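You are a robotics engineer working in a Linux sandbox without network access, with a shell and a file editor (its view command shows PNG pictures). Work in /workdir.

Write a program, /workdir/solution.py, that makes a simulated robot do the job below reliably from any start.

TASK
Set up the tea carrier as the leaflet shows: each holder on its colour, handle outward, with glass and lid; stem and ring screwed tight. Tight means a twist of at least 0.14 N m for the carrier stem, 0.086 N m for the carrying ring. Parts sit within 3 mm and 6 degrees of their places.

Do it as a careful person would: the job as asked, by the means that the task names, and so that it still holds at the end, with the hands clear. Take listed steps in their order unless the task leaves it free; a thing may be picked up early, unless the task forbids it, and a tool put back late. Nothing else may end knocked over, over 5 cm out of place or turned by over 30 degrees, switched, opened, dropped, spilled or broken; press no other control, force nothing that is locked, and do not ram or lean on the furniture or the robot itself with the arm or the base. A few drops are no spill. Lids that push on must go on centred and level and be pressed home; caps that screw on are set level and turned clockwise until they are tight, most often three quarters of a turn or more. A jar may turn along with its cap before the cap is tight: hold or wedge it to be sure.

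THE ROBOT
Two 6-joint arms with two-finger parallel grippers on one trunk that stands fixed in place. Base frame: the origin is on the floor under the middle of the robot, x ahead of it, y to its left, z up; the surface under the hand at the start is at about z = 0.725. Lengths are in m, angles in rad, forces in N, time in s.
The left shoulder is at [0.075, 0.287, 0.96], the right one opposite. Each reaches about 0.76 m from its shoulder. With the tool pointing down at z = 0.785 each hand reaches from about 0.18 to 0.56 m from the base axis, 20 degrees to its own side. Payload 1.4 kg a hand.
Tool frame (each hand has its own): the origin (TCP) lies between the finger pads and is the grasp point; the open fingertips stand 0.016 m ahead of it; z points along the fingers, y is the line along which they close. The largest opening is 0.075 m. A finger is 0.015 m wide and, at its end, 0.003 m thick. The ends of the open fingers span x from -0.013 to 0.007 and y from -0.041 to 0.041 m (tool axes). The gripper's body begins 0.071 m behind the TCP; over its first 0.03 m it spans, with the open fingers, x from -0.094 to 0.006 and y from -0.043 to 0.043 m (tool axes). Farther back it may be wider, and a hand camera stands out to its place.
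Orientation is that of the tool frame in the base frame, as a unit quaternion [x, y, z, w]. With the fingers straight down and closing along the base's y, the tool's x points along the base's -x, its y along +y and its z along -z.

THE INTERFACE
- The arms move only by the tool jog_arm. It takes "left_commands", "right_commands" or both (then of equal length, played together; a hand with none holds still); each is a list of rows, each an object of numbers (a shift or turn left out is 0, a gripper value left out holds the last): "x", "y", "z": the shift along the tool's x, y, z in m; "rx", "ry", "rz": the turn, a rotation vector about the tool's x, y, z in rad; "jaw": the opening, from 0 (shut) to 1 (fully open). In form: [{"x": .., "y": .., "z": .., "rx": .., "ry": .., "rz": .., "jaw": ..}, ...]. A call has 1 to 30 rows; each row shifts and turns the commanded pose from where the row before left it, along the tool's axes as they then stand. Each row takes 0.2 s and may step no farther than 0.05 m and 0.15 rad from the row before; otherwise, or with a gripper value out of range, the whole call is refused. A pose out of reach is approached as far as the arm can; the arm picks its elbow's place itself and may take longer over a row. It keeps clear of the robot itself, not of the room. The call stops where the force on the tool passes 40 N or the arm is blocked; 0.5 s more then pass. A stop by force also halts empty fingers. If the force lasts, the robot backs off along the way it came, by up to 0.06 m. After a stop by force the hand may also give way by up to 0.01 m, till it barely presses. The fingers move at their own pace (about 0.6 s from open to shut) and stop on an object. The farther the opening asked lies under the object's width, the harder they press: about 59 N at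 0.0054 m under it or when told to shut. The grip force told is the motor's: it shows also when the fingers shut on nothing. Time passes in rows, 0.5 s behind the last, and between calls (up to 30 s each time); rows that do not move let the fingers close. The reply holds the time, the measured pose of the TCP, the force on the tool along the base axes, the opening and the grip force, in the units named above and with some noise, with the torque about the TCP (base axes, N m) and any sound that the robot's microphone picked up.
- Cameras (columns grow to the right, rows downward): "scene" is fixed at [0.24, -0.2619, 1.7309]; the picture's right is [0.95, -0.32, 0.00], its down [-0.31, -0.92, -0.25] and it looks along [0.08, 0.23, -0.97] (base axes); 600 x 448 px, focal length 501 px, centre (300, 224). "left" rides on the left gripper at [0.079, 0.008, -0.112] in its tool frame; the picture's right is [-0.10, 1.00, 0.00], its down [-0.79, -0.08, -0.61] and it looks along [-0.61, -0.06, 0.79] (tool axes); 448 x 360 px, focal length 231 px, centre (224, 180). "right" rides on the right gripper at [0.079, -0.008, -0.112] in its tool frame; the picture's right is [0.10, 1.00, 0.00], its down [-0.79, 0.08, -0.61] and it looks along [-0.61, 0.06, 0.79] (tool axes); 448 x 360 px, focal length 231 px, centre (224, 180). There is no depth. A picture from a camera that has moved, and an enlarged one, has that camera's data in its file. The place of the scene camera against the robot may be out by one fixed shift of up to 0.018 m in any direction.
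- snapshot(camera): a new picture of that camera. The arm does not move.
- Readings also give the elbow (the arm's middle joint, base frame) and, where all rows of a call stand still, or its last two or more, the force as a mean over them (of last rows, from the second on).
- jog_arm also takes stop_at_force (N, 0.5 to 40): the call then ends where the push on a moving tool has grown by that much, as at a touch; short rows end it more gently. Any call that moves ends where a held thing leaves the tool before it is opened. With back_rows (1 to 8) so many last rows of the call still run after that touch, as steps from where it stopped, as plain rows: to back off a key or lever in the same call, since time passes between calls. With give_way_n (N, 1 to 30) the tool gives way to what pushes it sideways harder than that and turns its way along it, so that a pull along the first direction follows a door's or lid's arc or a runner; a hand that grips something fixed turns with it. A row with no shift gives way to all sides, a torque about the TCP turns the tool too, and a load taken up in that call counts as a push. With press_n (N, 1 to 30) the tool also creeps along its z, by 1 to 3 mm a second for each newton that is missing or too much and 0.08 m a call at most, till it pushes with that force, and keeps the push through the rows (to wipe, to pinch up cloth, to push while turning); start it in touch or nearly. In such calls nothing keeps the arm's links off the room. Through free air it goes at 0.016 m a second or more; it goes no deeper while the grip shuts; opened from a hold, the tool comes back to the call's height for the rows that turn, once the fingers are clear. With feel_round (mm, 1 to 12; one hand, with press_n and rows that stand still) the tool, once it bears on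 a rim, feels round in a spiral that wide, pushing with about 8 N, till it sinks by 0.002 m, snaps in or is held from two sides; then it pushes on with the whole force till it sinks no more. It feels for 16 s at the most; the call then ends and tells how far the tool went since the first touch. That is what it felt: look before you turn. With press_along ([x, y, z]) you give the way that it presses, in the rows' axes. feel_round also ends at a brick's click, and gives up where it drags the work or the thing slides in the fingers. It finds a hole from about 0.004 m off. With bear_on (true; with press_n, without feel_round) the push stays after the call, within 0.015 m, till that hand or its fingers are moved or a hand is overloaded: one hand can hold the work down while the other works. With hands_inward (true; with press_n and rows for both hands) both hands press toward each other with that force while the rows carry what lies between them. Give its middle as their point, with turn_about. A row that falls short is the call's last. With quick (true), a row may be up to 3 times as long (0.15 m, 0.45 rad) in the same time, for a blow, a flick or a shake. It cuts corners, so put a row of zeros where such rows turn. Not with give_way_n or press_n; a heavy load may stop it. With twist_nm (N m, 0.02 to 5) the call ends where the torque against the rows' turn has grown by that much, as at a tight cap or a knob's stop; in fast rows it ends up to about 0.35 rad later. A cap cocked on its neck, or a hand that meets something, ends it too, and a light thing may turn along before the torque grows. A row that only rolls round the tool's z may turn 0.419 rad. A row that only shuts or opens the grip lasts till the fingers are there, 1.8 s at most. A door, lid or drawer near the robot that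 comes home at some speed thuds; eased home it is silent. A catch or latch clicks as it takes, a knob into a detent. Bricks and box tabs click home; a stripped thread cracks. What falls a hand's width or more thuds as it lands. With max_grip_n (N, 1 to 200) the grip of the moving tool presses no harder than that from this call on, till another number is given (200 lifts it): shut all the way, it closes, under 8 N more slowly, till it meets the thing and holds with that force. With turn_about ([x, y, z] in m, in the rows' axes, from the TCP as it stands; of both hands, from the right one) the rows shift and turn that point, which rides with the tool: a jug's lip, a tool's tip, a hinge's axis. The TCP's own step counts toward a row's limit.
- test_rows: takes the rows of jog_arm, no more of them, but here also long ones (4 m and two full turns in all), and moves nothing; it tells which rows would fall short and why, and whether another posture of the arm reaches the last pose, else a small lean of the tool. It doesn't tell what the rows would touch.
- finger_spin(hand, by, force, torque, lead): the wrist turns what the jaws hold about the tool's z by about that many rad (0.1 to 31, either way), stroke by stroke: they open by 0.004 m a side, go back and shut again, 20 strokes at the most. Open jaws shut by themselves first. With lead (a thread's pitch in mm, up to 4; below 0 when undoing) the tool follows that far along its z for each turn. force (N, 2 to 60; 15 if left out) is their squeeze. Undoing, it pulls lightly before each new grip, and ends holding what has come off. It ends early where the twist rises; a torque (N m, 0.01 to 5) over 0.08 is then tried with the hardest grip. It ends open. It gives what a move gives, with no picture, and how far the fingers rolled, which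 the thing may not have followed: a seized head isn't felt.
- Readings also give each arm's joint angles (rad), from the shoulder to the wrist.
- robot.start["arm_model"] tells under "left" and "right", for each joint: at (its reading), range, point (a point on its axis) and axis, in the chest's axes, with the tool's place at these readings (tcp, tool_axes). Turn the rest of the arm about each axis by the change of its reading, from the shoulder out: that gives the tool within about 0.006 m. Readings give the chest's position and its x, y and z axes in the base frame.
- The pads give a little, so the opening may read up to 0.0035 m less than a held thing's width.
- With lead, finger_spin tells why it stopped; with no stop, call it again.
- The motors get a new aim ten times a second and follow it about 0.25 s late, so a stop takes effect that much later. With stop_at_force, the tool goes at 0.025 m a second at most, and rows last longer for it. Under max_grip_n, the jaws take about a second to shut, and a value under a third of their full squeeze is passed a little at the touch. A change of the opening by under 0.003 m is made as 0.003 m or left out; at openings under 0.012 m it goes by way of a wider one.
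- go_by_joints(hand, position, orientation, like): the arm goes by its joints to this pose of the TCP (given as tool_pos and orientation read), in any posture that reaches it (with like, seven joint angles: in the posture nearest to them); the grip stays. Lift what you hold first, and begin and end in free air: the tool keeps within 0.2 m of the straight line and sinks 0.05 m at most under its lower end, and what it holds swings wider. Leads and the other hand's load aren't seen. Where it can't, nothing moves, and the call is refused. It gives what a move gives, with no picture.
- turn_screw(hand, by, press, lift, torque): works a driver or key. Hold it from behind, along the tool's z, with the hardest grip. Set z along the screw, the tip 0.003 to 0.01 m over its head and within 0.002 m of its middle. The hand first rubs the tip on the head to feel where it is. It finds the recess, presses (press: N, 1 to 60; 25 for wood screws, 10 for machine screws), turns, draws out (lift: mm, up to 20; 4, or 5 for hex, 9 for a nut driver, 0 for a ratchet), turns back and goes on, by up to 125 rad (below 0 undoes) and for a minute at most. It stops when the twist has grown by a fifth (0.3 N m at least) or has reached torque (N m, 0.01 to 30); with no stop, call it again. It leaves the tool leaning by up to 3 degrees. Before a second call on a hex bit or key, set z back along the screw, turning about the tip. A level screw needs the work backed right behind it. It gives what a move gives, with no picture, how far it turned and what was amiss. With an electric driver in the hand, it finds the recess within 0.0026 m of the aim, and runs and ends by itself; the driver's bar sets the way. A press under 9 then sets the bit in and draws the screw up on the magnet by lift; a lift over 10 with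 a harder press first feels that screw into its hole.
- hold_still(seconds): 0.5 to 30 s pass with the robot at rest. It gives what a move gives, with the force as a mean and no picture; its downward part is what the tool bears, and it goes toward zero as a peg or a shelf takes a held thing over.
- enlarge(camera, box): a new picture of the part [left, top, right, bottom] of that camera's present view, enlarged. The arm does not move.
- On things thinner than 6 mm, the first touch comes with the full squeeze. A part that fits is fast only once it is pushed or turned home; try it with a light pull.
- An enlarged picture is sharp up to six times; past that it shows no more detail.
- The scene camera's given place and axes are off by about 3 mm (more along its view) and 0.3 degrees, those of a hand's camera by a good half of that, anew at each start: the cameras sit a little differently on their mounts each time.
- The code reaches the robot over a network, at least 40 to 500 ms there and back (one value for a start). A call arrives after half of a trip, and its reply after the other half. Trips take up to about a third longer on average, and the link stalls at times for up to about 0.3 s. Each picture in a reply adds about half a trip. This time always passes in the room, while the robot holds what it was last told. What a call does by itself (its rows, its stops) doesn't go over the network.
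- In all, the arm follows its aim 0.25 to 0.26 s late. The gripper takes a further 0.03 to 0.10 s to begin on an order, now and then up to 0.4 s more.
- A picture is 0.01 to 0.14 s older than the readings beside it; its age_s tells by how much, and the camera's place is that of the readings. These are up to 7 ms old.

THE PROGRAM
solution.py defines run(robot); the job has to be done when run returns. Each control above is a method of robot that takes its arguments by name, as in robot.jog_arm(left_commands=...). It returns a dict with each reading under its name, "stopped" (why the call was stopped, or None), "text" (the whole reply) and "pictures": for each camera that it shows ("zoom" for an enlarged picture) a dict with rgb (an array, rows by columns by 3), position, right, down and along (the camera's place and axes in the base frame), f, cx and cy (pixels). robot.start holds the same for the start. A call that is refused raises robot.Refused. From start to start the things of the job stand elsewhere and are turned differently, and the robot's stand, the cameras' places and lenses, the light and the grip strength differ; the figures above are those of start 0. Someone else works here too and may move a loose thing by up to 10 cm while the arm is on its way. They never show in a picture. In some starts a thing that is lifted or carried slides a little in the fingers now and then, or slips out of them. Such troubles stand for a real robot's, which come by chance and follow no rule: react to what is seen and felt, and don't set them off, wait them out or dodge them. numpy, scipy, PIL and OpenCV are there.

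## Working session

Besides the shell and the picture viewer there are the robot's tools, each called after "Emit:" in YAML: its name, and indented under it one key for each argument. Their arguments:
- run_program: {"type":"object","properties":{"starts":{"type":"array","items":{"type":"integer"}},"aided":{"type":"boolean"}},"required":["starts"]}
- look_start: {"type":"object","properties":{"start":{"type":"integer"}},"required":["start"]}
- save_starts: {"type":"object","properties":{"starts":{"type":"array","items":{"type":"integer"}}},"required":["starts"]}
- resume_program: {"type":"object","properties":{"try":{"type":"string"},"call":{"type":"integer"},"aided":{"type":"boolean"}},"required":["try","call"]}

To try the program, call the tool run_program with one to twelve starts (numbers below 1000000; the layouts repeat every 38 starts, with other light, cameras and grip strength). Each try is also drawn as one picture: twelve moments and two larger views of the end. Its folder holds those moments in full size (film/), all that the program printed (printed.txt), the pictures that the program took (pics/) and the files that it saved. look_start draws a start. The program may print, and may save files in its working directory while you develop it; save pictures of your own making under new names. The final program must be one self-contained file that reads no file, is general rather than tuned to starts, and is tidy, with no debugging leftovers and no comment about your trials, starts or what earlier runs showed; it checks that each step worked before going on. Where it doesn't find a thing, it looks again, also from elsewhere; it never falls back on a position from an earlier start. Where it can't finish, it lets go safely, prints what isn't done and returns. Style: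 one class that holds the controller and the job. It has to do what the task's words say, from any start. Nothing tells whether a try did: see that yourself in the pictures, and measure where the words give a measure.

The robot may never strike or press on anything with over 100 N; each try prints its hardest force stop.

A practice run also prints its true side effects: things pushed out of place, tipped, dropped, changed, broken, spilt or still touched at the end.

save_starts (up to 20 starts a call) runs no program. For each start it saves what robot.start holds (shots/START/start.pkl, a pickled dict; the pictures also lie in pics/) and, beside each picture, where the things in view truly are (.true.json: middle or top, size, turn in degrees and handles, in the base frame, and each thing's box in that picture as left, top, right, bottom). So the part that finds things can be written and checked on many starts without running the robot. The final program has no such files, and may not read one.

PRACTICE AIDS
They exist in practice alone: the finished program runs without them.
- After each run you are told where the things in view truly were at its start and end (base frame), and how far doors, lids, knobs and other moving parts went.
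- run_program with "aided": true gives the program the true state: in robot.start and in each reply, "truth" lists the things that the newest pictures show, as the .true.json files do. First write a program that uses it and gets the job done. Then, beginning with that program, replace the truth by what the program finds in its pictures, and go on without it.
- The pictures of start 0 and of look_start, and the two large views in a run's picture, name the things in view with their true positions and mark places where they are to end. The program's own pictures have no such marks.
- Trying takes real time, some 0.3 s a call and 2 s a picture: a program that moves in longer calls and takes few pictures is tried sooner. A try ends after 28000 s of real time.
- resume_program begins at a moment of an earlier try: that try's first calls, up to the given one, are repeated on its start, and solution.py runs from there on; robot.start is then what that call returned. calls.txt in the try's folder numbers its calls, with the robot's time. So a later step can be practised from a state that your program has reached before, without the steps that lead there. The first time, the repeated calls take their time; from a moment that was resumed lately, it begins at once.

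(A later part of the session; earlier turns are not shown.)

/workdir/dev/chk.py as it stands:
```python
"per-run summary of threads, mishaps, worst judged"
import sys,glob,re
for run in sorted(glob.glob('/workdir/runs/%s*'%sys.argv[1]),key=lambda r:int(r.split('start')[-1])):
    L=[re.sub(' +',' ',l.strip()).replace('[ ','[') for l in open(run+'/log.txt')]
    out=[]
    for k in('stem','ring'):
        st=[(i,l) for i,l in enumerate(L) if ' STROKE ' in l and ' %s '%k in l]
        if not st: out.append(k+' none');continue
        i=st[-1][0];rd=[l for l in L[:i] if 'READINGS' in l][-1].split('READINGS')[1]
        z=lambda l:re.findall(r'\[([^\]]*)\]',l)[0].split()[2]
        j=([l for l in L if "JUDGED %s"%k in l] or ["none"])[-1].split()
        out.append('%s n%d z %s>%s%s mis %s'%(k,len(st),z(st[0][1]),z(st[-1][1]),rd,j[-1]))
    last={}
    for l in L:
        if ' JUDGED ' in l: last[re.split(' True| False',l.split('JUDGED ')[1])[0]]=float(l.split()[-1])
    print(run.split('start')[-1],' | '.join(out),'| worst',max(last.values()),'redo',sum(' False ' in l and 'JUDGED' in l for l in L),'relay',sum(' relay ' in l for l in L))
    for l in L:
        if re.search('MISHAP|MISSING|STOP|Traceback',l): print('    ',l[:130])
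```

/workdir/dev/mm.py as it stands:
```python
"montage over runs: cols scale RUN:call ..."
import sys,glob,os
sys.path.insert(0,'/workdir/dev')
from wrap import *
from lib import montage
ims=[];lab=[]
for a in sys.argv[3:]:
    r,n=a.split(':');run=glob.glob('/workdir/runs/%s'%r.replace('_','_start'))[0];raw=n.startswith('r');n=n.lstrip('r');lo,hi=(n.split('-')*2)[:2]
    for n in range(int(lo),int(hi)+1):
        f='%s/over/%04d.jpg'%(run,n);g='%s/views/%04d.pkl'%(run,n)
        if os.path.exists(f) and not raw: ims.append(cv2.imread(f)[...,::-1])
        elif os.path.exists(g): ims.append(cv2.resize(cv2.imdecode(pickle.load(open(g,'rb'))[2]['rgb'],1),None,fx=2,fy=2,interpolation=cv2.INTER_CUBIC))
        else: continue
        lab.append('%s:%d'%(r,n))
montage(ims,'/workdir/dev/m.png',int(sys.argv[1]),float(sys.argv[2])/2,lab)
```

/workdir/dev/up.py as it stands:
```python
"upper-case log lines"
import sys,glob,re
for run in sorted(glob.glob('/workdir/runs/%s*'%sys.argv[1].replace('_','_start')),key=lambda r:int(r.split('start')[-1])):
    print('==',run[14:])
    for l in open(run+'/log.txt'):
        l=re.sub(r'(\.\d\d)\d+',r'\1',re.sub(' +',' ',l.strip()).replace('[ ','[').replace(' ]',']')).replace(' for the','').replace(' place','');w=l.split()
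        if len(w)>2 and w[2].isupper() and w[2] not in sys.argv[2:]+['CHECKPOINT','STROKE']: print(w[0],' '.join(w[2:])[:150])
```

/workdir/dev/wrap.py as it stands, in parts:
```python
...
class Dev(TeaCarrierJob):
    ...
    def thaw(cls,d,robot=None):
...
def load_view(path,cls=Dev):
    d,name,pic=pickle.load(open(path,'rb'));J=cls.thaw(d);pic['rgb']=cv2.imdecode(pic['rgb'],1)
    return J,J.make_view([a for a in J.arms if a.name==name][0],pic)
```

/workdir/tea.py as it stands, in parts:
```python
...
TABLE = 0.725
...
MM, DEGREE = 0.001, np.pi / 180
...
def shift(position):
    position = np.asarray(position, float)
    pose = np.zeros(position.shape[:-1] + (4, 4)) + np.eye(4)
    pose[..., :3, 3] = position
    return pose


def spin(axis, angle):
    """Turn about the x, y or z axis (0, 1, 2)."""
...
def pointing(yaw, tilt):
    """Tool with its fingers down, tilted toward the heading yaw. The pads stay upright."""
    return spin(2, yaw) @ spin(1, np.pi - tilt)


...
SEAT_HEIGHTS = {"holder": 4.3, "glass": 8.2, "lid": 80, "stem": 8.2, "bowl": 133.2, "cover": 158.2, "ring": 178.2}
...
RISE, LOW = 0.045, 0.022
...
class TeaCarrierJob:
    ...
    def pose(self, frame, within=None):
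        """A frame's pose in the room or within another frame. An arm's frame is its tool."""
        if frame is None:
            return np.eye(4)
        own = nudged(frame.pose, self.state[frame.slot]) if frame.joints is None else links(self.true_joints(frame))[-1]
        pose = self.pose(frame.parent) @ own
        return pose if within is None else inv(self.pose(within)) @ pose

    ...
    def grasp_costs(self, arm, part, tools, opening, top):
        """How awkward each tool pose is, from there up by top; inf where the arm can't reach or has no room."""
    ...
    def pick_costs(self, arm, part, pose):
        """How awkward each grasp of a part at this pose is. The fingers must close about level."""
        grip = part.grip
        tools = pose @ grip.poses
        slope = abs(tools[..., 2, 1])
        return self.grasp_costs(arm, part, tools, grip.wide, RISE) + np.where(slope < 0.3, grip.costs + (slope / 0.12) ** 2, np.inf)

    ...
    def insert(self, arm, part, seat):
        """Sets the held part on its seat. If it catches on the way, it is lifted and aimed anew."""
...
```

Emit:
run_program:
  starts: [20,21,22,23,24,25,26,27,78,90]

```text
start 20: the program ran to its end; ended at 2122 s after 1058 calls; force stops 0; side effects: none; picture: runs/032_start20/film.png
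truly, at the start (base frame, m): tea carrier middle [0.439, -0.053, 0.734], turned -86.0 degrees; red glass holder middle [0.457, 0.128, 0.743], turned 35.0 degrees; small tea glass middle [0.388, -0.207, 0.764], turned -92.0 degrees; tea lid middle [0.651, 0.131, 0.738], turned -81.0 degrees; yellow glass holder middle [0.34, 0.266, 0.743], turned -54.0 degrees; small tea glass middle [0.779, -0.291, 0.764], turned 93.0 degrees; tea lid middle [0.639, 0.041, 0.738], turned -90.0 degrees; green glass holder middle [0.361, 0.131, 0.743], turned 54.0 degrees; small tea glass middle [0.473, -0.249, 0.764], turned -96.0 degrees; tea lid middle [0.638, -0.036, 0.738], turned 85.0 degrees; blue glass holder middle [0.548, 0.12, 0.743], turned 51.0 degrees; small tea glass middle [0.359, -0.341, 0.764], turned -158.0 degrees; tea lid middle [0.65, -0.123, 0.738], turned -112.0 degrees; white glass holder middle [0.454, 0.22, 0.743], turned 59.0 degrees; small tea glass middle [0.468, -0.343, 0.764], turned -174.0 degrees; tea lid middle [0.653, -0.215, 0.738], turned -98.0 degrees
truly, at the end (base frame, m): tea carrier middle [0.439, -0.053, 0.734], turned -87.0 degrees; red glass holder middle [0.365, -0.058, 0.747], turned -176.0 degrees; small tea glass middle [0.423, -0.117, 0.772], turned -83.0 degrees; tea lid middle [0.496, -0.089, 0.819], turned -105.0 degrees; yellow glass holder middle [0.421, -0.125, 0.747], turned -105.0 degrees; small tea glass middle [0.495, -0.088, 0.772], turned 54.0 degrees; tea lid middle [0.417, 0.009, 0.819], turned -109.0 degrees; green glass holder middle [0.501, -0.093, 0.747], turned -33.0 degrees; small tea glass middle [0.374, -0.057, 0.772], turned -60.0 degrees; tea lid middle [0.491, -0.011, 0.819], turned 63.0 degrees;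 blue glass holder middle [0.497, -0.005, 0.747], turned 40.0 degrees; small tea glass middle [0.415, 0.009, 0.772], turned -100.0 degrees; tea lid middle [0.424, -0.116, 0.819], turned -107.0 degrees; white glass holder middle [0.413, 0.016, 0.747], turned 111.0 degrees; small tea glass middle [0.49, -0.011, 0.772], turned -134.0 degrees; tea lid middle [0.374, -0.056, 0.819], turned -75.0 degrees
The stem is tight at 0.36 N m
The ring is tight at 0.28 N m
Not done: nothing
real 3046 cpu 233 calls 1058

start 21: the program ran to its end; ended at 2313 s after 1111 calls; force stops 0; side effects: none; picture: runs/032_start21/film.png
truly, at the start (base frame, m): tea carrier middle [0.459, -0.09, 0.734], turned -90.0 degrees; red glass holder middle [0.457, 0.078, 0.743], turned 35.0 degrees; small tea glass middle [0.358, -0.248, 0.764], turned 177.0 degrees; tea lid middle [0.654, 0.085, 0.738], turned 28.0 degrees; yellow glass holder middle [0.366, 0.169, 0.743], turned 41.0 degrees; small tea glass middle [0.456, -0.243, 0.764], turned -19.0 degrees; tea lid middle [0.659, -0.006, 0.738], turned -73.0 degrees; green glass holder middle [0.366, 0.079, 0.743], turned 47.0 degrees; small tea glass middle [0.555, -0.242, 0.764], turned -76.0 degrees; tea lid middle [0.642, -0.099, 0.738], turned -171.0 degrees; blue glass holder middle [0.549, 0.079, 0.743], turned 59.0 degrees; small tea glass middle [0.352, -0.393, 0.764], turned -121.0 degrees; tea lid middle [0.65, -0.186, 0.738], turned -97.0 degrees; white glass holder middle [0.454, 0.17, 0.743], turned 59.0 degrees; small tea glass middle [0.442, -0.331, 0.764], turned 142.0 degrees; tea lid middle [0.64, -0.268, 0.738], turned -159.0 degrees
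truly, at the end (base frame, m): tea carrier middle [0.46, -0.091, 0.734], turned -90.0 degrees; red glass holder middle [0.385, -0.092, 0.747], turned 180.0 degrees; small tea glass middle [0.44, -0.029, 0.772], turned -154.0 degrees; tea lid middle [0.441, -0.029, 0.819], turned 6.0 degrees; yellow glass holder middle [0.436, -0.163, 0.747], turned -108.0 degrees; small tea glass middle [0.439, -0.155, 0.772], turned -13.0 degrees; tea lid middle [0.439, -0.154, 0.819], turned -90.0 degrees; green glass holder middle [0.52, -0.135, 0.747], turned -36.0 degrees; small tea glass middle [0.514, -0.052, 0.772], turned -43.0 degrees; tea lid middle [0.514, -0.053, 0.819], turned 165.0 degrees; blue glass holder middle [0.521, -0.048, 0.747], turned 36.0 degrees; small tea glass middle [0.513, -0.13, 0.772], turned -77.0 degrees; tea lid middle [0.395, -0.091, 0.819], turned -77.0 degrees; white glass holder middle [0.436, -0.02, 0.747], turned 110.0 degrees; small tea glass middle [0.394, -0.091, 0.772], turned -179.0 degrees; tea lid middle [0.514, -0.13, 0.819], turned -135.0 degrees
Mishap: the holder for the red place is not where it was
The stem is tight at 0.28 N m
The ring is tight at 0.26 N m
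Not done: nothing
real 3191 cpu 269 calls 1111

start 22: the program ran to its end; ended at 1923 s after 942 calls; force stops 0; side effects: none; picture: runs/032_start22/film.png
truly, at the start (base frame, m): tea carrier middle [0.366, 0.001, 0.734], turned -88.0 degrees; red glass holder middle [0.403, 0.16, 0.743], turned 11.0 degrees; small tea glass middle [0.291, -0.183, 0.764], turned -85.0 degrees; tea lid middle [0.579, 0.167, 0.738], turned -91.0 degrees; yellow glass holder middle [0.316, 0.269, 0.743], turned 41.0 degrees; small tea glass middle [0.386, -0.161, 0.764], turned -89.0 degrees; tea lid middle [0.58, 0.091, 0.738], turned -85.0 degrees; green glass holder middle [0.301, 0.178, 0.743], turned 52.0 degrees; small tea glass middle [0.477, -0.156, 0.764], turned -76.0 degrees; tea lid middle [0.559, 0.008, 0.738], turned 144.0 degrees; blue glass holder middle [0.493, 0.203, 0.743], turned 1.0 degrees; small tea glass middle [0.364, -0.236, 0.764], turned 12.0 degrees; tea lid middle [0.618, -0.1, 0.738], turned -88.0 degrees; white glass holder middle [0.401, 0.26, 0.743], turned 69.0 degrees; small tea glass middle [0.61, -0.194, 0.764], turned -93.0 degrees; tea lid middle [0.738, -0.285, 0.738], turned -166.0 degrees
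truly, at the end (base frame, m): tea carrier middle [0.366, 0.001, 0.734], turned -88.0 degrees; red glass holder middle [0.292, -0.001, 0.747], turned -178.0 degrees; small tea glass middle [0.42, -0.035, 0.772], turned -93.0 degrees; tea lid middle [0.301, -0.002, 0.819], turned -128.0 degrees; yellow glass holder middle [0.345, -0.07, 0.747], turned -106.0 degrees; small tea glass middle [0.348, -0.063, 0.772], turned -74.0 degrees; tea lid middle [0.348, -0.064, 0.819], turned -122.0 degrees; green glass holder middle [0.428, -0.04, 0.747], turned -34.0 degrees; small tea glass middle [0.301, -0.001, 0.772], turned -14.0 degrees; tea lid middle [0.42, -0.035, 0.819], turned 140.0 degrees; blue glass holder middle [0.425, 0.046, 0.747], turned 38.0 degrees; tea lid middle [0.419, 0.043, 0.819], turned -71.0 degrees; white glass holder middle [0.341, 0.072, 0.747], turned 110.0 degrees; small tea glass middle [0.418, 0.041, 0.772], turned -12.0 degrees; tea lid middle [0.345, 0.064, 0.819], turned -136.0 degrees; carrier sugar bowl middle [0.367, 0.001, 0.873], turned -103.0 degrees
The stem is tight at 0.50 N m
The ring is tight at 0.30 N m
Not done: nothing
real 2875 cpu 226 calls 942

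start 23: the program ran to its end; ended at 1870 s after 915 calls; force stops 0; side effects: none; picture: runs/032_start23/film.png
truly, at the start (base frame, m): tea carrier middle [0.37, -0.003, 0.734], turned -84.0 degrees; red glass holder middle [0.343, 0.171, 0.743], turned 35.0 degrees; small tea glass middle [0.258, -0.23, 0.764], turned 86.0 degrees; tea lid middle [0.546, 0.176, 0.738], turned -79.0 degrees; yellow glass holder middle [0.263, 0.279, 0.743], turned -177.0 degrees; small tea glass middle [0.282, -0.162, 0.764], turned -90.0 degrees; tea lid middle [0.532, 0.08, 0.738], turned -86.0 degrees; green glass holder middle [0.244, 0.199, 0.743], turned 168.0 degrees; small tea glass middle [0.41, -0.17, 0.764], turned 158.0 degrees; tea lid middle [0.531, -0.003, 0.738], turned -88.0 degrees; blue glass holder middle [0.44, 0.175, 0.743], turned 83.0 degrees; small tea glass middle [0.271, -0.302, 0.764], turned -84.0 degrees; tea lid middle [0.539, -0.091, 0.738], turned -90.0 degrees; white glass holder middle [0.36, 0.271, 0.743], turned 56.0 degrees; small tea glass middle [0.357, -0.291, 0.764], turned 45.0 degrees; tea lid middle [0.508, -0.167, 0.738], turned -85.0 degrees
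truly, at the end (base frame, m): tea carrier middle [0.371, -0.003, 0.734], turned -84.0 degrees; red glass holder middle [0.297, -0.01, 0.747], turned -174.0 degrees; small tea glass middle [0.344, 0.058, 0.772], turned 79.0 degrees; tea lid middle [0.42, 0.042, 0.819], turned -108.0 degrees; yellow glass holder middle [0.355, -0.076, 0.747], turned -102.0 degrees; tea lid middle [0.428, -0.036, 0.819], turned -107.0 degrees; green glass holder middle [0.435, -0.041, 0.747], turned -31.0 degrees; small tea glass middle [0.305, -0.009, 0.772], turned -146.0 degrees; tea lid middle [0.344, 0.059, 0.819], turned -85.0 degrees; blue glass holder middle [0.427, 0.047, 0.747], turned 42.0 degrees; small tea glass middle [0.42, 0.041, 0.772], turned -44.0 degrees; tea lid middle [0.357, -0.067, 0.819], turned -78.0 degrees; white glass holder middle [0.341, 0.066, 0.747], turned 114.0 degrees; small tea glass middle [0.427, -0.036, 0.772], turned 74.0 degrees; tea lid middle [0.305, -0.01, 0.819], turned -61.0 degrees; carrier sugar bowl middle [0.371, -0.003, 0.873], turned -147.0 degrees
The stem is tight at 0.39 N m
The ring is tight at 0.27 N m
Not done: nothing
real 2821 cpu 239 calls 915

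start 24: the program ran to its end; ended at 2229 s after 1064 calls; force stops 0; side effects: none; picture: runs/032_start24/film.png
truly, at the start (base frame, m): tea carrier middle [0.426, -0.15, 0.734], turned -81.0 degrees; red glass holder middle [0.457, 0.028, 0.743], turned 35.0 degrees; small tea glass middle [0.333, -0.323, 0.764], turned -89.0 degrees; tea lid middle [0.658, 0.028, 0.738], turned -98.0 degrees; yellow glass holder middle [0.366, 0.119, 0.743], turned 41.0 degrees; small tea glass middle [0.429, -0.328, 0.764], turned -90.0 degrees; tea lid middle [0.658, -0.074, 0.738], turned -98.0 degrees; green glass holder middle [0.358, 0.024, 0.743], turned 33.0 degrees; small tea glass middle [0.54, -0.31, 0.764], turned -90.0 degrees; tea lid middle [0.602, -0.181, 0.738], turned 2.0 degrees; blue glass holder middle [0.545, 0.03, 0.743], turned 53.0 degrees; small tea glass middle [0.332, -0.452, 0.764], turned 77.0 degrees; tea lid middle [0.621, -0.274, 0.738], turned -133.0 degrees; white glass holder middle [0.793, 0.123, 0.743], turned -12.0 degrees; small tea glass middle [0.423, -0.405, 0.764], turned -38.0 degrees; tea lid middle [0.699, -0.456, 0.738], turned -136.0 degrees
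truly, at the end (base frame, m): tea carrier middle [0.426, -0.15, 0.734], turned -81.0 degrees; red glass holder middle [0.353, -0.162, 0.747], turned -171.0 degrees; small tea glass middle [0.396, -0.091, 0.772], turned -56.0 degrees; tea lid middle [0.416, -0.216, 0.819], turned -136.0 degrees; yellow glass holder middle [0.414, -0.224, 0.747], turned -100.0 degrees; small tea glass middle [0.361, -0.16, 0.772], turned -30.0 degrees; tea lid middle [0.484, -0.18, 0.819], turned -110.0 degrees; green glass holder middle [0.492, -0.183, 0.747], turned -27.0 degrees; small tea glass middle [0.416, -0.215, 0.772], turned -68.0 degrees; tea lid middle [0.36, -0.16, 0.819], turned -4.0 degrees; blue glass holder middle [0.48, -0.098, 0.747], turned 44.0 degrees; small tea glass middle [0.473, -0.104, 0.772], turned 152.0 degrees; tea lid middle [0.474, -0.104, 0.819], turned -104.0 degrees; white glass holder middle [0.393, -0.083, 0.747], turned 117.0 degrees; small tea glass middle [0.484, -0.18, 0.772], turned 16.0 degrees; tea lid middle [0.396, -0.091, 0.819], turned -120.0 degrees
The stem is tight at 0.44 N m
Mishap: the cover is not where it was
The ring is tight at 0.27 N m
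Not done: nothing
real 3135 cpu 290 calls 1064

start 25: the program ran to its end; ended at 2011 s after 965 calls; force stops 0; side effects: none; picture: runs/032_start25/film.png
truly, at the start (base frame, m): tea carrier middle [0.392, -0.043, 0.734], turned -89.0 degrees; red glass holder middle [0.404, 0.124, 0.743], turned 37.0 degrees; small tea glass middle [0.323, -0.2, 0.764], turned -87.0 degrees; tea lid middle [0.581, 0.121, 0.738], turned -89.0 degrees; yellow glass holder middle [0.301, 0.235, 0.743], turned -116.0 degrees; small tea glass middle [0.543, -0.122, 0.764], turned -81.0 degrees; tea lid middle [0.585, 0.035, 0.738], turned -107.0 degrees; green glass holder middle [0.306, 0.123, 0.743], turned 13.0 degrees; small tea glass middle [0.487, -0.197, 0.764], turned -99.0 degrees; tea lid middle [0.557, -0.042, 0.738], turned -93.0 degrees; blue glass holder middle [0.495, 0.13, 0.743], turned 53.0 degrees; small tea glass middle [0.296, -0.28, 0.764], turned 169.0 degrees; tea lid middle [0.722, -0.322, 0.738], turned 58.0 degrees; white glass holder middle [0.404, 0.22, 0.743], turned 59.0 degrees; small tea glass middle [0.399, -0.249, 0.764], turned -78.0 degrees; tea lid middle [0.586, -0.252, 0.738], turned -111.0 degrees
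truly, at the end (base frame, m): tea carrier middle [0.393, -0.043, 0.734], turned -89.0 degrees; red glass holder middle [0.318, -0.044, 0.747], turned -179.0 degrees; small tea glass middle [0.447, -0.08, 0.772], turned -72.0 degrees; tea lid middle [0.374, -0.107, 0.819], turned -127.0 degrees; yellow glass holder middle [0.371, -0.113, 0.747], turned -107.0 degrees; tea lid middle [0.447, -0.005, 0.819], turned -120.0 degrees; green glass holder middle [0.454, -0.085, 0.747], turned -35.0 degrees; small tea glass middle [0.326, -0.043, 0.772], turned -69.0 degrees; tea lid middle [0.327, -0.042, 0.819], turned -102.0 degrees; blue glass holder middle [0.453, 0.002, 0.747], turned 37.0 degrees; small tea glass middle [0.372, 0.02, 0.772], turned -143.0 degrees; tea lid middle [0.448, -0.08, 0.819], turned 102.0 degrees; white glass holder middle [0.369, 0.028, 0.747], turned 109.0 degrees; tea lid middle [0.372, 0.019, 0.819], turned -63.0 degrees; carrier sugar bowl middle [0.393, -0.043, 0.873], turned -129.0 degrees; copper bowl cover middle [0.393, -0.043, 0.893], turned -116.0 degrees
The stem is tight at 0.44 N m
Mishap: the fingers missed the ring
The ring is tight at 0.31 N m
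Not done: nothing
real 2881 cpu 229 calls 965

start 26: the program ran to its end; ended at 2488 s after 962 calls; force stops 0; side effects: none; picture: runs/032_start26/film.png
truly, at the start (base frame, m): tea carrier middle [0.448, -0.037, 0.734], turned -91.0 degrees; red glass holder middle [0.457, 0.128, 0.743], turned 35.0 degrees; small tea glass middle [0.337, -0.227, 0.764], turned 105.0 degrees; tea lid middle [0.63, 0.125, 0.738], turned -90.0 degrees; yellow glass holder middle [0.347, 0.222, 0.743], turned 43.0 degrees; small tea glass middle [0.424, -0.218, 0.764], turned -119.0 degrees; tea lid middle [0.615, 0.041, 0.738], turned -79.0 degrees; green glass holder middle [0.366, 0.129, 0.743], turned 47.0 degrees; small tea glass middle [0.55, -0.225, 0.764], turned -32.0 degrees; tea lid middle [0.772, -0.325, 0.738], turned -120.0 degrees; blue glass holder middle [0.545, 0.13, 0.743], turned 53.0 degrees; small tea glass middle [0.343, -0.305, 0.764], turned 17.0 degrees; tea lid middle [0.622, -0.118, 0.738], turned -103.0 degrees; white glass holder middle [0.441, 0.223, 0.743], turned -78.0 degrees; small tea glass middle [0.464, -0.316, 0.764], turned -85.0 degrees; tea lid middle [0.632, -0.232, 0.738], turned -97.0 degrees
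truly, at the end (base frame, m): tea carrier middle [0.449, -0.037, 0.734], turned -91.0 degrees; red glass holder middle [0.374, -0.035, 0.747], turned 179.0 degrees; small tea glass middle [0.43, 0.026, 0.772], turned 92.0 degrees; tea lid middle [0.427, -0.098, 0.819], turned -119.0 degrees; yellow glass holder middle [0.424, -0.108, 0.747], turned -109.0 degrees; small tea glass middle [0.501, -0.077, 0.772], turned -105.0 degrees; tea lid middle [0.504, 0.001, 0.819], turned -94.0 degrees; green glass holder middle [0.507, -0.082, 0.747], turned -37.0 degrees; small tea glass middle [0.427, -0.099, 0.772], turned -1.0 degrees; tea lid middle [0.778, -0.312, 0.739], turned -121.0 degrees; blue glass holder middle [0.51, 0.005, 0.747], turned 35.0 degrees; small tea glass middle [0.503, 0.001, 0.772], turned 22.0 degrees; tea lid middle [0.382, -0.035, 0.819], turned -93.0 degrees; white glass holder middle [0.427, 0.034, 0.747], turned 107.0 degrees; small tea glass middle [0.383, -0.035, 0.772], turned -44.0 degrees; tea lid middle [0.502, -0.077, 0.819], turned -83.0 degrees
Mishap: no hand can bring the lid for the white place to its place
Mishap: no hand can bring the lid for the white place to its place
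Mishap: no hand can bring the lid for the white place to its place
Mishap: no hand can bring the lid for the white place to its place
Mishap: no hand can bring the lid for the white place to its place
Mishap: no hand can bring the lid for the white place to its place
Mishap: no hand can bring the lid for the white place to its place
Mishap: no hand can bring the lid for the white place to its place
Mishap: no hand can bring the lid for the white place to its place
Mishap: no hand can bring the lid for the white place to its place
Mishap: no hand can bring the lid for the white place to its place
Mishap: no hand can bring the lid for the white place to its place
Mishap: no hand can bring the lid for the white place to its place
Mishap: no hand can bring the lid for the white place to its place
Mishap: no hand can bring the lid for the white place to its place
Mishap: no hand can bring the lid for the white place to its place
Mishap: no hand can bring the lid for the white place to its place
Mishap: no hand can bring the lid for the white place to its place
Mishap: no hand can bring the lid for the white place to its place
Mishap: no hand can bring the lid for the white place to its place
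Mishap: no hand can bring the lid for the white place to its place
Mishap: no hand can bring the lid for the white place to its place
Mishap: no hand can bring the lid for the white place to its place
Mishap: no hand can bring the lid for the white place to its place
Mishap: no hand can bring the lid for the white place to its place
Stopped: the step with the lid could not be finished
Not done: lid for the white place, stem, bowl, cover, ring
real 2793 cpu 648 calls 962

start 27: the program ran to its end; ended at 1802 s after 942 calls; force stops 0; side effects: none; picture: runs/032_start27/film.png
truly, at the start (base frame, m): tea carrier middle [0.4, -0.045, 0.734], turned -90.0 degrees; red glass holder middle [0.407, 0.128, 0.743], turned 35.0 degrees; small tea glass middle [0.336, -0.192, 0.764], turned -89.0 degrees; tea lid middle [0.582, 0.085, 0.738], turned -94.0 degrees; yellow glass holder middle [0.316, 0.219, 0.743], turned 41.0 degrees; small tea glass middle [0.406, -0.211, 0.764], turned -89.0 degrees; tea lid middle [0.659, 0.214, 0.738], turned -21.0 degrees; green glass holder middle [0.303, 0.123, 0.743], turned 47.0 degrees; small tea glass middle [0.486, -0.246, 0.764], turned -125.0 degrees; tea lid middle [0.568, -0.007, 0.738], turned 83.0 degrees; blue glass holder middle [0.502, 0.126, 0.743], turned -115.0 degrees; small tea glass middle [0.291, -0.319, 0.764], turned 110.0 degrees; tea lid middle [0.605, -0.092, 0.738], turned 98.0 degrees; white glass holder middle [0.404, 0.22, 0.743], turned 59.0 degrees; small tea glass middle [0.376, -0.346, 0.764], turned 75.0 degrees; tea lid middle [0.574, -0.211, 0.738], turned 112.0 degrees
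truly, at the end (base frame, m): tea carrier middle [0.4, -0.045, 0.734], turned -90.0 degrees; red glass holder middle [0.326, -0.045, 0.747], turned 180.0 degrees; small tea glass middle [0.453, -0.083, 0.772], turned -85.0 degrees; tea lid middle [0.38, -0.109, 0.819], turned -132.0 degrees; yellow glass holder middle [0.377, -0.116, 0.747], turned -108.0 degrees; small tea glass middle [0.38, -0.108, 0.772], turned -67.0 degrees; tea lid middle [0.454, -0.007, 0.819], turned -45.0 degrees; green glass holder middle [0.46, -0.089, 0.747], turned -36.0 degrees; small tea glass middle [0.334, -0.044, 0.772], turned -87.0 degrees; tea lid middle [0.381, 0.017, 0.819], turned 82.0 degrees; blue glass holder middle [0.46, -0.001, 0.747], turned 36.0 degrees; small tea glass middle [0.454, -0.006, 0.772], turned -175.0 degrees; tea lid middle [0.454, -0.083, 0.819], turned 101.0 degrees; white glass holder middle [0.378, 0.026, 0.747], turned 108.0 degrees; small tea glass middle [0.38, 0.018, 0.772], turned 134.0 degrees; tea lid middle [0.334, -0.045, 0.819], turned 159.0 degrees
Mishap: the lid for the red place is not where it was
The stem is tight at 0.29 N m
The ring is tight at 0.30 N m
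Not done: nothing
real 2650 cpu 220 calls 942

start 78: the program ran to its end; ended at 2412 s after 1078 calls; force stops 0; side effects: none; picture: runs/032_start78/film.png
truly, at the start (base frame, m): tea carrier middle [0.4, -0.145, 0.734], turned -90.0 degrees; red glass holder middle [0.435, 0.021, 0.743], turned 39.0 degrees; small tea glass middle [0.318, -0.366, 0.764], turned -179.0 degrees; tea lid middle [0.616, 0.013, 0.738], turned -172.0 degrees; yellow glass holder middle [0.308, 0.125, 0.743], turned 167.0 degrees; small tea glass middle [0.39, -0.327, 0.764], turned -6.0 degrees; tea lid middle [0.562, -0.066, 0.738], turned -87.0 degrees; green glass holder middle [0.326, 0.02, 0.743], turned 46.0 degrees; small tea glass middle [0.543, -0.295, 0.764], turned -71.0 degrees; tea lid middle [0.588, -0.14, 0.738], turned -85.0 degrees; blue glass holder middle [0.538, 0.029, 0.743], turned 89.0 degrees; small tea glass middle [0.296, -0.436, 0.764], turned -85.0 degrees; tea lid middle [0.558, -0.215, 0.738], turned 91.0 degrees; white glass holder middle [0.465, 0.122, 0.743], turned 152.0 degrees; small tea glass middle [0.72, -0.413, 0.764], turned 11.0 degrees; tea lid middle [0.597, -0.375, 0.738], turned -90.0 degrees
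truly, at the end (base frame, m): tea carrier middle [0.4, -0.145, 0.734], turned -90.0 degrees; red glass holder middle [0.326, -0.146, 0.747], turned -180.0 degrees; small tea glass middle [0.453, -0.184, 0.772], turned -146.0 degrees; tea lid middle [0.454, -0.108, 0.819], turned 174.0 degrees; yellow glass holder middle [0.377, -0.216, 0.747], turned -109.0 degrees; small tea glass middle [0.38, -0.207, 0.772], turned 33.0 degrees; tea lid middle [0.454, -0.184, 0.819], turned -63.0 degrees; green glass holder middle [0.46, -0.189, 0.747], turned -36.0 degrees; tea lid middle [0.379, -0.208, 0.819], turned -124.0 degrees; blue glass holder middle [0.461, -0.102, 0.747], turned 35.0 degrees; small tea glass middle [0.453, -0.106, 0.772], turned 0.0 degrees; tea lid middle [0.334, -0.145, 0.819], turned 120.0 degrees; white glass holder middle [0.377, -0.075, 0.747], turned 108.0 degrees; small tea glass middle [0.379, -0.083, 0.772], turned 66.0 degrees; tea lid middle [0.379, -0.082, 0.819], turned -23.0 degrees; carrier sugar bowl middle [0.4, -0.146, 0.873], turned -121.0 degrees
The stem is tight at 0.43 N m
The ring is tight at 0.23 N m
Not done: nothing
real 3327 cpu 242 calls 1078

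start 90: the program ran to its end; ended at 2098 s after 1073 calls; force stops 0; side effects: none; picture: runs/032_start90/film.png
truly, at the start (base frame, m): tea carrier middle [0.374, -0.109, 0.734], turned -94.0 degrees; red glass holder middle [0.407, 0.078, 0.743], turned 35.0 degrees; small tea glass middle [0.31, -0.274, 0.764], turned -75.0 degrees; tea lid middle [0.595, 0.076, 0.738], turned -86.0 degrees; yellow glass holder middle [0.314, 0.17, 0.743], turned 8.0 degrees; small tea glass middle [0.41, -0.355, 0.764], turned -116.0 degrees; tea lid middle [0.592, -0.006, 0.738], turned -88.0 degrees; green glass holder middle [0.305, 0.063, 0.743], turned -36.0 degrees; small tea glass middle [0.494, -0.267, 0.764], turned -99.0 degrees; tea lid middle [0.569, -0.111, 0.738], turned -89.0 degrees; blue glass holder middle [0.496, 0.066, 0.743], turned 57.0 degrees; small tea glass middle [0.298, -0.363, 0.764], turned 163.0 degrees; tea lid middle [0.563, -0.191, 0.738], turned -89.0 degrees; white glass holder middle [0.404, 0.17, 0.743], turned 59.0 degrees; small tea glass middle [0.686, -0.387, 0.764], turned -59.0 degrees; tea lid middle [0.595, -0.279, 0.738], turned -90.0 degrees
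truly, at the end (base frame, m): tea carrier middle [0.373, -0.109, 0.734], turned -94.0 degrees; red glass holder middle [0.298, -0.104, 0.747], turned 176.0 degrees; small tea glass middle [0.425, -0.151, 0.772], turned -67.0 degrees; tea lid middle [0.424, -0.152, 0.819], turned -116.0 degrees; yellow glass holder middle [0.345, -0.177, 0.747], turned -112.0 degrees; small tea glass middle [0.349, -0.169, 0.772], turned -43.0 degrees; tea lid middle [0.307, -0.105, 0.819], turned -92.0 degrees; green glass holder middle [0.431, -0.157, 0.747], turned -40.0 degrees; tea lid middle [0.349, -0.17, 0.819], turned -92.0 degrees; blue glass holder middle [0.437, -0.068, 0.747], turned 32.0 degrees; small tea glass middle [0.357, -0.044, 0.772], turned -121.0 degrees; tea lid middle [0.429, -0.074, 0.819], turned -67.0 degrees; white glass holder middle [0.355, -0.036, 0.747], turned 104.0 degrees; small tea glass middle [0.429, -0.073, 0.772], turned -62.0 degrees; tea lid middle [0.357, -0.044, 0.819], turned -46.0 degrees; carrier sugar bowl middle [0.374, -0.109, 0.873], turned -123.0 degrees
Mishap: the holder for the green place is not where it was
The stem is tight at 0.39 N m
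The ring is tight at 0.37 N m
Not done: nothing
real 2943 cpu 245 calls 1073
```

```bash
cd /workdir
python dev/up.py 032_26 JUDGED FALLEN ROUTE | sed -n 14,50p; sed -i 's/j=\[l for l in L if .JUDGED %s.%k in l\]\[-1\].split()/j=([l for l in L if "JUDGED %s"%k in l] or ["none"])[-1].split()/' dev/chk.py; python dev/chk.py 032 | grep -v "no hand can" | cut -c1-220
```

```text
387 PLAN lid yellow right 2.36 seat 4.99
413 PLAN lid green right 2.15 seat 29.99
434 PLAN lid blue left 2.24 seat 35.00
461 PLAN lid red right 2.27 seat 35.00
487 PLAN lid red right 2.51 seat 0.06
509 PLAN lid white right 21.48 drag 54.99
528 SOUGHT lid white True 0.81 [785.4 -294.2 725.] [0. 0. 0.]
528 PLAN lid white left inf seat 89.99
528 MISHAP no hand can bring the lid white to its
547 SOUGHT lid white True 0.82 [784.4 -293.2 725.] [0. 0. 0.]
547 PLAN lid white left inf seat 89.99
547 MISHAP no hand can bring the lid white to its
565 SOUGHT lid white True 0.78 [784.4 -294.2 725.] [0. 0. 0.]
565 PLAN lid white left inf seat 89.99
565 MISHAP no hand can bring the lid white to its
583 SOUGHT lid white True 0.84 [783.4 -294.2 725.] [0. 0. 0.]
583 PLAN lid white left inf seat 89.99
583 MISHAP no hand can bring the lid white to its
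601 SOUGHT lid white True 0.78 [783.4 -294.2 725.] [0. 0. 0.]
601 PLAN lid white left inf seat 89.99
601 MISHAP no hand can bring the lid white to its
619 SOUGHT lid white True 0.79 [784.4 -294.2 725.] [0. 0. 0.]
619 PLAN lid white left inf seat 89.99
619 MISHAP no hand can bring the lid white to its
637 SOUGHT lid white True 0.84 [783.4 -293.2 725.] [0. 0. 0.]
637 PLAN lid white left inf seat 89.99
637 MISHAP no hand can bring the lid white to its
655 SOUGHT lid white True 0.83 [783.4 -294.2 725.] [0. 0. 0.]
655 PLAN lid white left inf seat 89.99
655 MISHAP no hand can bring the lid white to its
673 SOUGHT lid white True 0.79 [783.4 -294.2 725.] [0. 0. 0.]
673 PLAN lid white left inf seat 89.99
673 MISHAP no hand can bring the lid white to its
691 SOUGHT lid white True 0.79 [784.4 -294.2 725.] [0. 0. 0.]
691 PLAN lid white left inf seat 89.99
691 MISHAP no hand can bring the lid white to its
709 SOUGHT lid white True 0.82 [784.4 -294.2 725.] [0. 0. 0.]
20 stem n9 z 11.7>8.1 [0.37, 0.41, 0.4, 0.39] mis 0.05 | ring n21 z 183.5>178.4 [0.37, 0.27, 0.28, 0.29] mis 0.11 | worst 0.57 redo 3 relay 0
21 stem n9 z 11.2>7.4 [0.35, 0.29, 0.29, 0.3] mis 0.13 | ring n25 z 183.8>178.2 [0.34, 0.3, 0.24, 0.22] mis 0.08 | worst 0.6 redo 1 relay 2
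     163 t356 MISHAP the holder for the red place is not where it was
22 stem n9 z 11.7>8. [0.51, 0.51, 0.52, 0.54] mis 0.05 | ring n19 z 183.6>178.5 [0.33, 0.32, 0.32, 0.28] mis 0.11 | worst 0.5 redo 0 relay 1
23 stem n9 z 11.5>7.9 [0.39, 0.39, 0.41, 0.44] mis 0.08 | ring n13 z 183.2>178.2 [0.3, 0.28, 0.31, 0.26] mis 0.17 | worst 0.59 redo 0 relay 1
24 stem n9 z 11.2>7.1 [0.46, 0.47, 0.44, 0.49] mis 0.18 | ring n15 z 183.4>177.8 [0.46, 0.25, 0.23, 0.24] mis 0.18 | worst 0.41 redo 2 relay 2
     769 t1655 MISHAP the cover is not where it was
25 stem n9 z 10.9>7.3 [0.46, 0.45, 0.48, 0.44] mis 0.15 | ring n13 z 183.4>178.2 [0.35, 0.37, 0.3, 0.31] mis 0.16 | worst 0.59 redo 1 relay 0
     743 t1597 MISHAP the fingers missed the ring
26 stem none | ring none | worst 0.48 redo 2 relay 0
     961 t2467 STOPPED Traceback (most recent call last):
27 stem n9 z 11.5>7.9 [0.36, 0.33, 0.28, 0.26] mis 0.1 | ring n13 z 182.5>178.1 [0.34, 0.32, 0.29, 0.32] mis 0.16 | worst 0.5 redo 0 relay 0
     366 t752 MISHAP the lid for the red place is not where it was
78 stem n9 z 11.2>7.6 [0.47, 0.47, 0.44, 0.44] mis 0.1 | ring n25 z 183.8>178.5 [0.38, 0.21, 0.19, 0.23] mis 0.06 | worst 0.42 redo 2 relay 1
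90 stem n9 z 11.1>7.5 [0.44, 0.41, 0.41, 0.38] mis 0.1 | ring n25 z 183.6>178.1 [0.4, 0.43, 0.37, 0.37] mis 0.07 | worst 0.49 redo 0 relay 1
     125 t271 MISHAP the holder for the green place is not where it was
```

```bash
cd /workdir; awk '$1>=508 && $1<=528' runs/032_start26/log.txt | sed 's/  */ /g' | cut -c1-200; python dev/mm.py 4 0.8 032_26:509-523; grep -h "lid" runs/032_start2[0-7]/log.txt | grep " drag " ; grep -h dragged runs/03*/log.txt | sed 's/  */ /g'
```

```text
509 t1010 follow 509 [750, 743] 0.3s tray:0.74 [-0.5 -0. -0.1] holder:0.69 [-0.5 -0. -0. ] holder:0.72 [-0.5 -0. -0.1] holder:0.59 [-0.6 -0. -0.1] glass:0.49 [-0.6 -0.1 0. ] glass:0.60 [-0.5 -0. -0.1]
509 t1010 JUDGED lid for the red place True 0.78 [ 0.5 -0.3 0.1] [ 0.3 0.3 -170. ] 0.19
509 t1010 PLAN lid for the white place right 21.48452725269557 drag 54.99999999999999
512 t1034 follow 512 [165, 164, 167, 164, 141] 0.1s lid:0.72 [ 0.2 2.8 -0.3]
514 t1037 miss [ 0.81 0.37 2.71 -0.18 -0.39 0.17]
515 t1039 miss [-0.65 -0.04 -0.48 -0.03 0.04 -0.37]
516 t1042 sink -0.016 [ 4.06 -1.85 -5.94 -0.08 -1.39 -0.11] [2.1, -0.5, -0.9]
518 t1046 dragged [ 3.87 8.92 -12.65 0.05 -1.38 1.07] [0.8, 1.2, 1.1]
528 t1063 lid for the white place (198, 204) 0.64978075 0.8084249066950875
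528 t1063 SOUGHT lid for the white place True 0.81 [ 785.4 -294.2 725. ] [0. 0. 0.]
528 t1063 PLAN lid for the white place left inf seat 89.99999999999999
528 t1063 MISHAP no hand can bring the lid for the white place to its place
509 t1010 PLAN lid for the white place right 21.48452725269557 drag 54.99999999999999
716 t1406 dragged [-17.26 -1.59 0.78 -0.05 4.43 -4.37] [-2.3, 0.0, 4.8]
498 t1199 dragged [ 9.33 3.4 -1.9 0.36 -3.37 0.41] [0.2, 0.5, 2.1]
829 t1962 dragged [ 6.5 -1.66 -1.92 -0.61 -1.09 4.48] [0.9, 0.7, 0.3]
846 t2014 dragged [ 7.82 -2.14 -1.26 2.03 -3.12 0.44] [1.4, -0.9, -0.7]
821 t1775 dragged [ 7.29 -2.22 1.41 -0.63 -1.17 -1.98] [0.4, -0.4, 1.5]
838 t1817 dragged [ 5.81 -1.01 -0.91 -0.58 -4.1 2.68] [0.5, -0.1, 0.9]
731 t1419 dragged [ 8.16 5.7 3.48 -0.31 -1.92 3.14] [0.9, 1.3, 1.5]
748 t1460 dragged [ 7.8 -2.33 1.12 1.18 0.62 -3.7 ] [1.9, -1.0, 1.4]
234 t546 dragged [-0.7 0.77 -3.02 0.1 -0.33 0.02] [0.0, 0.6, 0.4]
786 t1667 dragged [ 9.59 -7.43 -0.63 -1.35 -1.84 4.24] [0.7, -1.5, 1.5]
759 t1658 dragged [ 4.26 -2.01 -1.2 1.51 -3.82 -0.14] [1.3, -0.1, 1.4]
778 t1709 dragged [ 8.17 -1.08 -0.65 1.45 -0.37 -2.93] [1.5, 0.4, 0.9]
203 t456 dragged [ -3.99 2.86 -18.28 0.42 1.73 0.22] [1.6, -0.3, -0.3]
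518 t1046 dragged [ 3.87 8.92 -12.65 0.05 -1.38 1.07] [0.8, 1.2, 1.1]
```

View /workdir/dev/m.png

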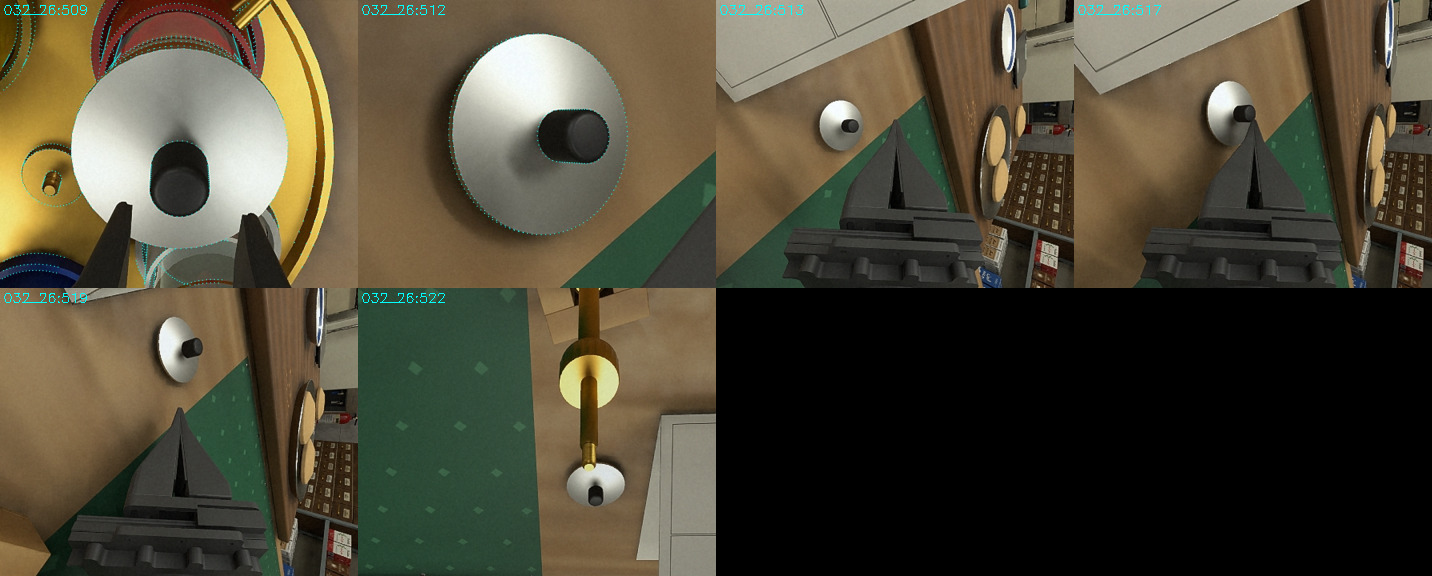

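```bash
cd /workdir; cat > dev/t37.py <<'E'
import sys,glob;sys.path.insert(0,'/workdir/dev')
from wrap import *
seen={}
for f in sorted(glob.glob('/workdir/runs/03*/cp_holder.pkl')):
    s=int(f.split('start')[1].split('/')[0]);seen[s%38]=(s,f)
for L,(s,f) in sorted(seen.items()):
    J=Dev.thaw(f);out=[]
    for p in J.parts:
        d=min(norm((J.pose(p)-J.pose(a.parent))[:2,3]) for a in J.arms)
        if d>.655: out.append('%s %.3f%s'%(p.kind,d,'' if min(J.pick_costs(a,p,J.pose(p)).min() for a in J.arms)<np.inf else '*'))
    print(L,s,out)
J=Dev.thaw(seen[26][1]);a=J.arms[1];base=J.pose(a.parent)[:3,3]
for t in J.things: t.found=False
for kind in SEAT_HEIGHTS:
    p=[p for p in J.parts if p.kind==kind][0];row=[]
    for d in np.arange(.62,.80,.005):
        c=min(J.pick_costs(a,p,shift((base[0]+d,base[1],TABLE))@spin(2,y)@p.grip.rest).min() for y in (0,1.5,3,4.5))
        if c<np.inf: row=[d,c]
    print(kind,row)
E
python dev/t37.py
```

```text
0 38 []
1 39 ['ring 0.661*']
2 78 ['glass 0.666']
3 41 ['ring 0.664*']
4 42 ['cover 0.658']
5 43 []
6 44 ['cover 0.656']
7 45 []
8 46 []
9 47 ['lid 0.697', 'cover 0.669']
10 48 ['lid 0.678']
11 49 ['lid 0.693*', 'cover 0.663']
12 50 []
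13 51 ['glass 0.672', 'lid 0.665']
14 90 []
15 53 []
16 54 []
17 55 []
18 56 []
19 57 ['lid 0.670', 'lid 0.730*']
20 20 ['glass 0.719']
21 21 ['lid 0.672', 'ring 0.666*']
22 22 ['lid 0.686']
23 23 []
24 24 ['holder 0.738*', 'lid 0.671']
25 25 ['lid 0.657']
26 26 ['lid 0.719*']
27 27 []
holder [np.float64(0.7100000000000001), np.float64(6.813758567569257)]
glass [np.float64(0.7400000000000001), np.float64(8.340943134628166)]
lid [np.float64(0.7100000000000001), np.float64(6.77386114836962)]
stem [np.float64(0.7800000000000001), np.float64(12.606822444084699)]
bowl [np.float64(0.7100000000000001), np.float64(9.555337403248608)]
cover [np.float64(0.7100000000000001), np.float64(8.107051659394891)]
ring [np.float64(0.6950000000000001), np.float64(8.740951195003746)]
```

```bash
cd /workdir; cat > dev/t38.py <<'E'
import sys,glob;sys.path.insert(0,'/workdir/dev')
from wrap import *
for f in ('032_start26/views/0517.pkl','030_start57/views/0202.pkl'):
    J,v=load_view('/workdir/runs/'+f);a=v.arm;T=J.pose(a);print(f,a.name,'x',T[:3,0],'y',T[:3,1],'z',T[:3,2],np.degrees(a.joints))
J=Dev.thaw('/workdir/runs/032_start26/cp_holder.pkl');a=J.arms[1];base=J.pose(a.parent)[:3,3]
for t in J.things: t.found=False
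p=J.parts[10]
for z in (27,12):
  for tilt in (35,45,50,55,60,65,70,75):
    row=[]
    for roll in (0,90,-90):
        best=0
        for yaw in np.arange(-30,31,10):
            T=pointing(yaw*DEGREE,tilt*DEGREE)@spin(2,roll*DEGREE)@shift((.003,0,-.016));T[2,3]+=0.01*abs(T[2,0])+.003*abs(T[2,1])
            d=np.arange(.66,.80,.002)
            c=J.grasp_costs(a,p,(shift(np.c_[base[0]+d,base[1]+0*d,TABLE+z*MM+0*d])@T)[None],0.0,RISE)[0]
            if (c<np.inf).any() and d[c<np.inf].max()>best: best=d[c<np.inf].max();cc=c[c<np.inf][-1],yaw
        row.append((round(float(best),3),round(float(cc[0]),1),int(cc[1])) if best else None)
    print(z,tilt,row)
E
python dev/t38.py; python dev/mm.py 4 0.8 030_57:197-206; awk '$1>=195 && $1<=215' runs/030_start57/log.txt | sed 's/  */ /g' | cut -c1-200
```

```text
032_start26/views/0517.pkl right x [0.12 0.9  0.41] y [ 0.56 -0.4   0.72] z [ 0.82  0.14 -0.55] [  -8.52   85.93  -48.02  -91.35   13.97 -108.15]
195 t470 opening 0.0481 21.5
197 t472 follow 197 [158, 157, 119, 64, 87] 0.2s holder:0.61 [0.1 0.1 0.1]
197 t472 low [22 22 22 22 22 22 22 22 22 35 48 61 61 61 61 61 61 61 61 35] [0 0 0 0 0 0 0 0 0 0 0 0 0 0 0 0 0 0 0 0] 20
199 t479 follow 199 [146, 149, 100, 145, 139] 0.1s holder:0.57 [0. 0.2 0.1]
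199 t479 follow 199 [460, 461] 0.2s tray:0.69 [ 0.2 -0.9 0. ] holder:0.53 [ 0.3 -0.8 -0.1] holder:0.66 [ 0.1 -0.9 0.1]
200 t483 miss [-0.32 1.29 -1.02 0.12 0.09 0.47]
201 t483 follow 201 [145, 146, 86, 109, 143] 0.1s holder:0.56 [-0. 0.1 0. ]
201 t483 follow 201 [375, 393] 0.1s tray:0.65 [-0.1 -0. -0.1] holder:0.40 [-0.1 -0.1 0.1] holder:0.67 [-0.1 0. -0.1]
202 t487 miss [-0.42 1.31 -1.96 0.29 0.08 0.17]
203 t490 miss [-0.55 0.29 1.47 -0.1 -0.07 -0.03]
204 t492 miss [ 0.79 -0.15 -0. 0.06 -0.19 0.17]
205 t495 miss [-0.08 -0.58 0.81 -0.18 0.12 -0.27]
206 t497 sink -0.004 [ 0.49 0.33 -0.63 0.1 -0.21 0.28] [-1.1, 1.3, 1.2]
210 t502 follow 210 [482, 486] 0.2s tray:0.66 [-0. -0.3 0.2] holder:0.51 [-0. -0.3 0.1] holder:0.67 [ 0.1 -0.2 0.2]
210 t502 JUDGED holder for the yellow place True 0.67 [-0.6 0.3 0. ] [ 0.1 -0.3 0.2] 0.23
215 t522 follow 215 [1636, 1635] 0.3s tray:0.79 [ 0.1 -0.4 0. ] holder:0.73 [ 0. -0.4 0. ] holder:0.66 [-0.1 -0.3 0.1] holder:0.70 [ 0.2 -0.2 0.1] holder:0.71 [ 0.1 -0.6 -0.1] holder:0.72 [-0. -0.5 0.Traceback (most recent call last):
  File "/workdir/dev/t38.py", line 4, in <module>
    J,v=load_view('/workdir/runs/'+f);a=v.arm;T=J.pose(a);print(f,a.name,'x',T[:3,0],'y',T[:3,1],'z',T[:3,2],np.degrees(a.joints))
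        ~~~~~~~~~^^^^^^^^^^^^^^^^^^^^
  File "/workdir/dev/wrap.py", line 83, in load_view
    d,name,pic=pickle.load(open(path,'rb'));J=cls.thaw(d);pic['rgb']=cv2.imdecode(pic['rgb'],1)
                           ~~~~^^^^^^^^^^^
FileNotFoundError: [Errno 2] No such file or directory: '/workdir/runs/030_start57/views/0202.pkl'
```

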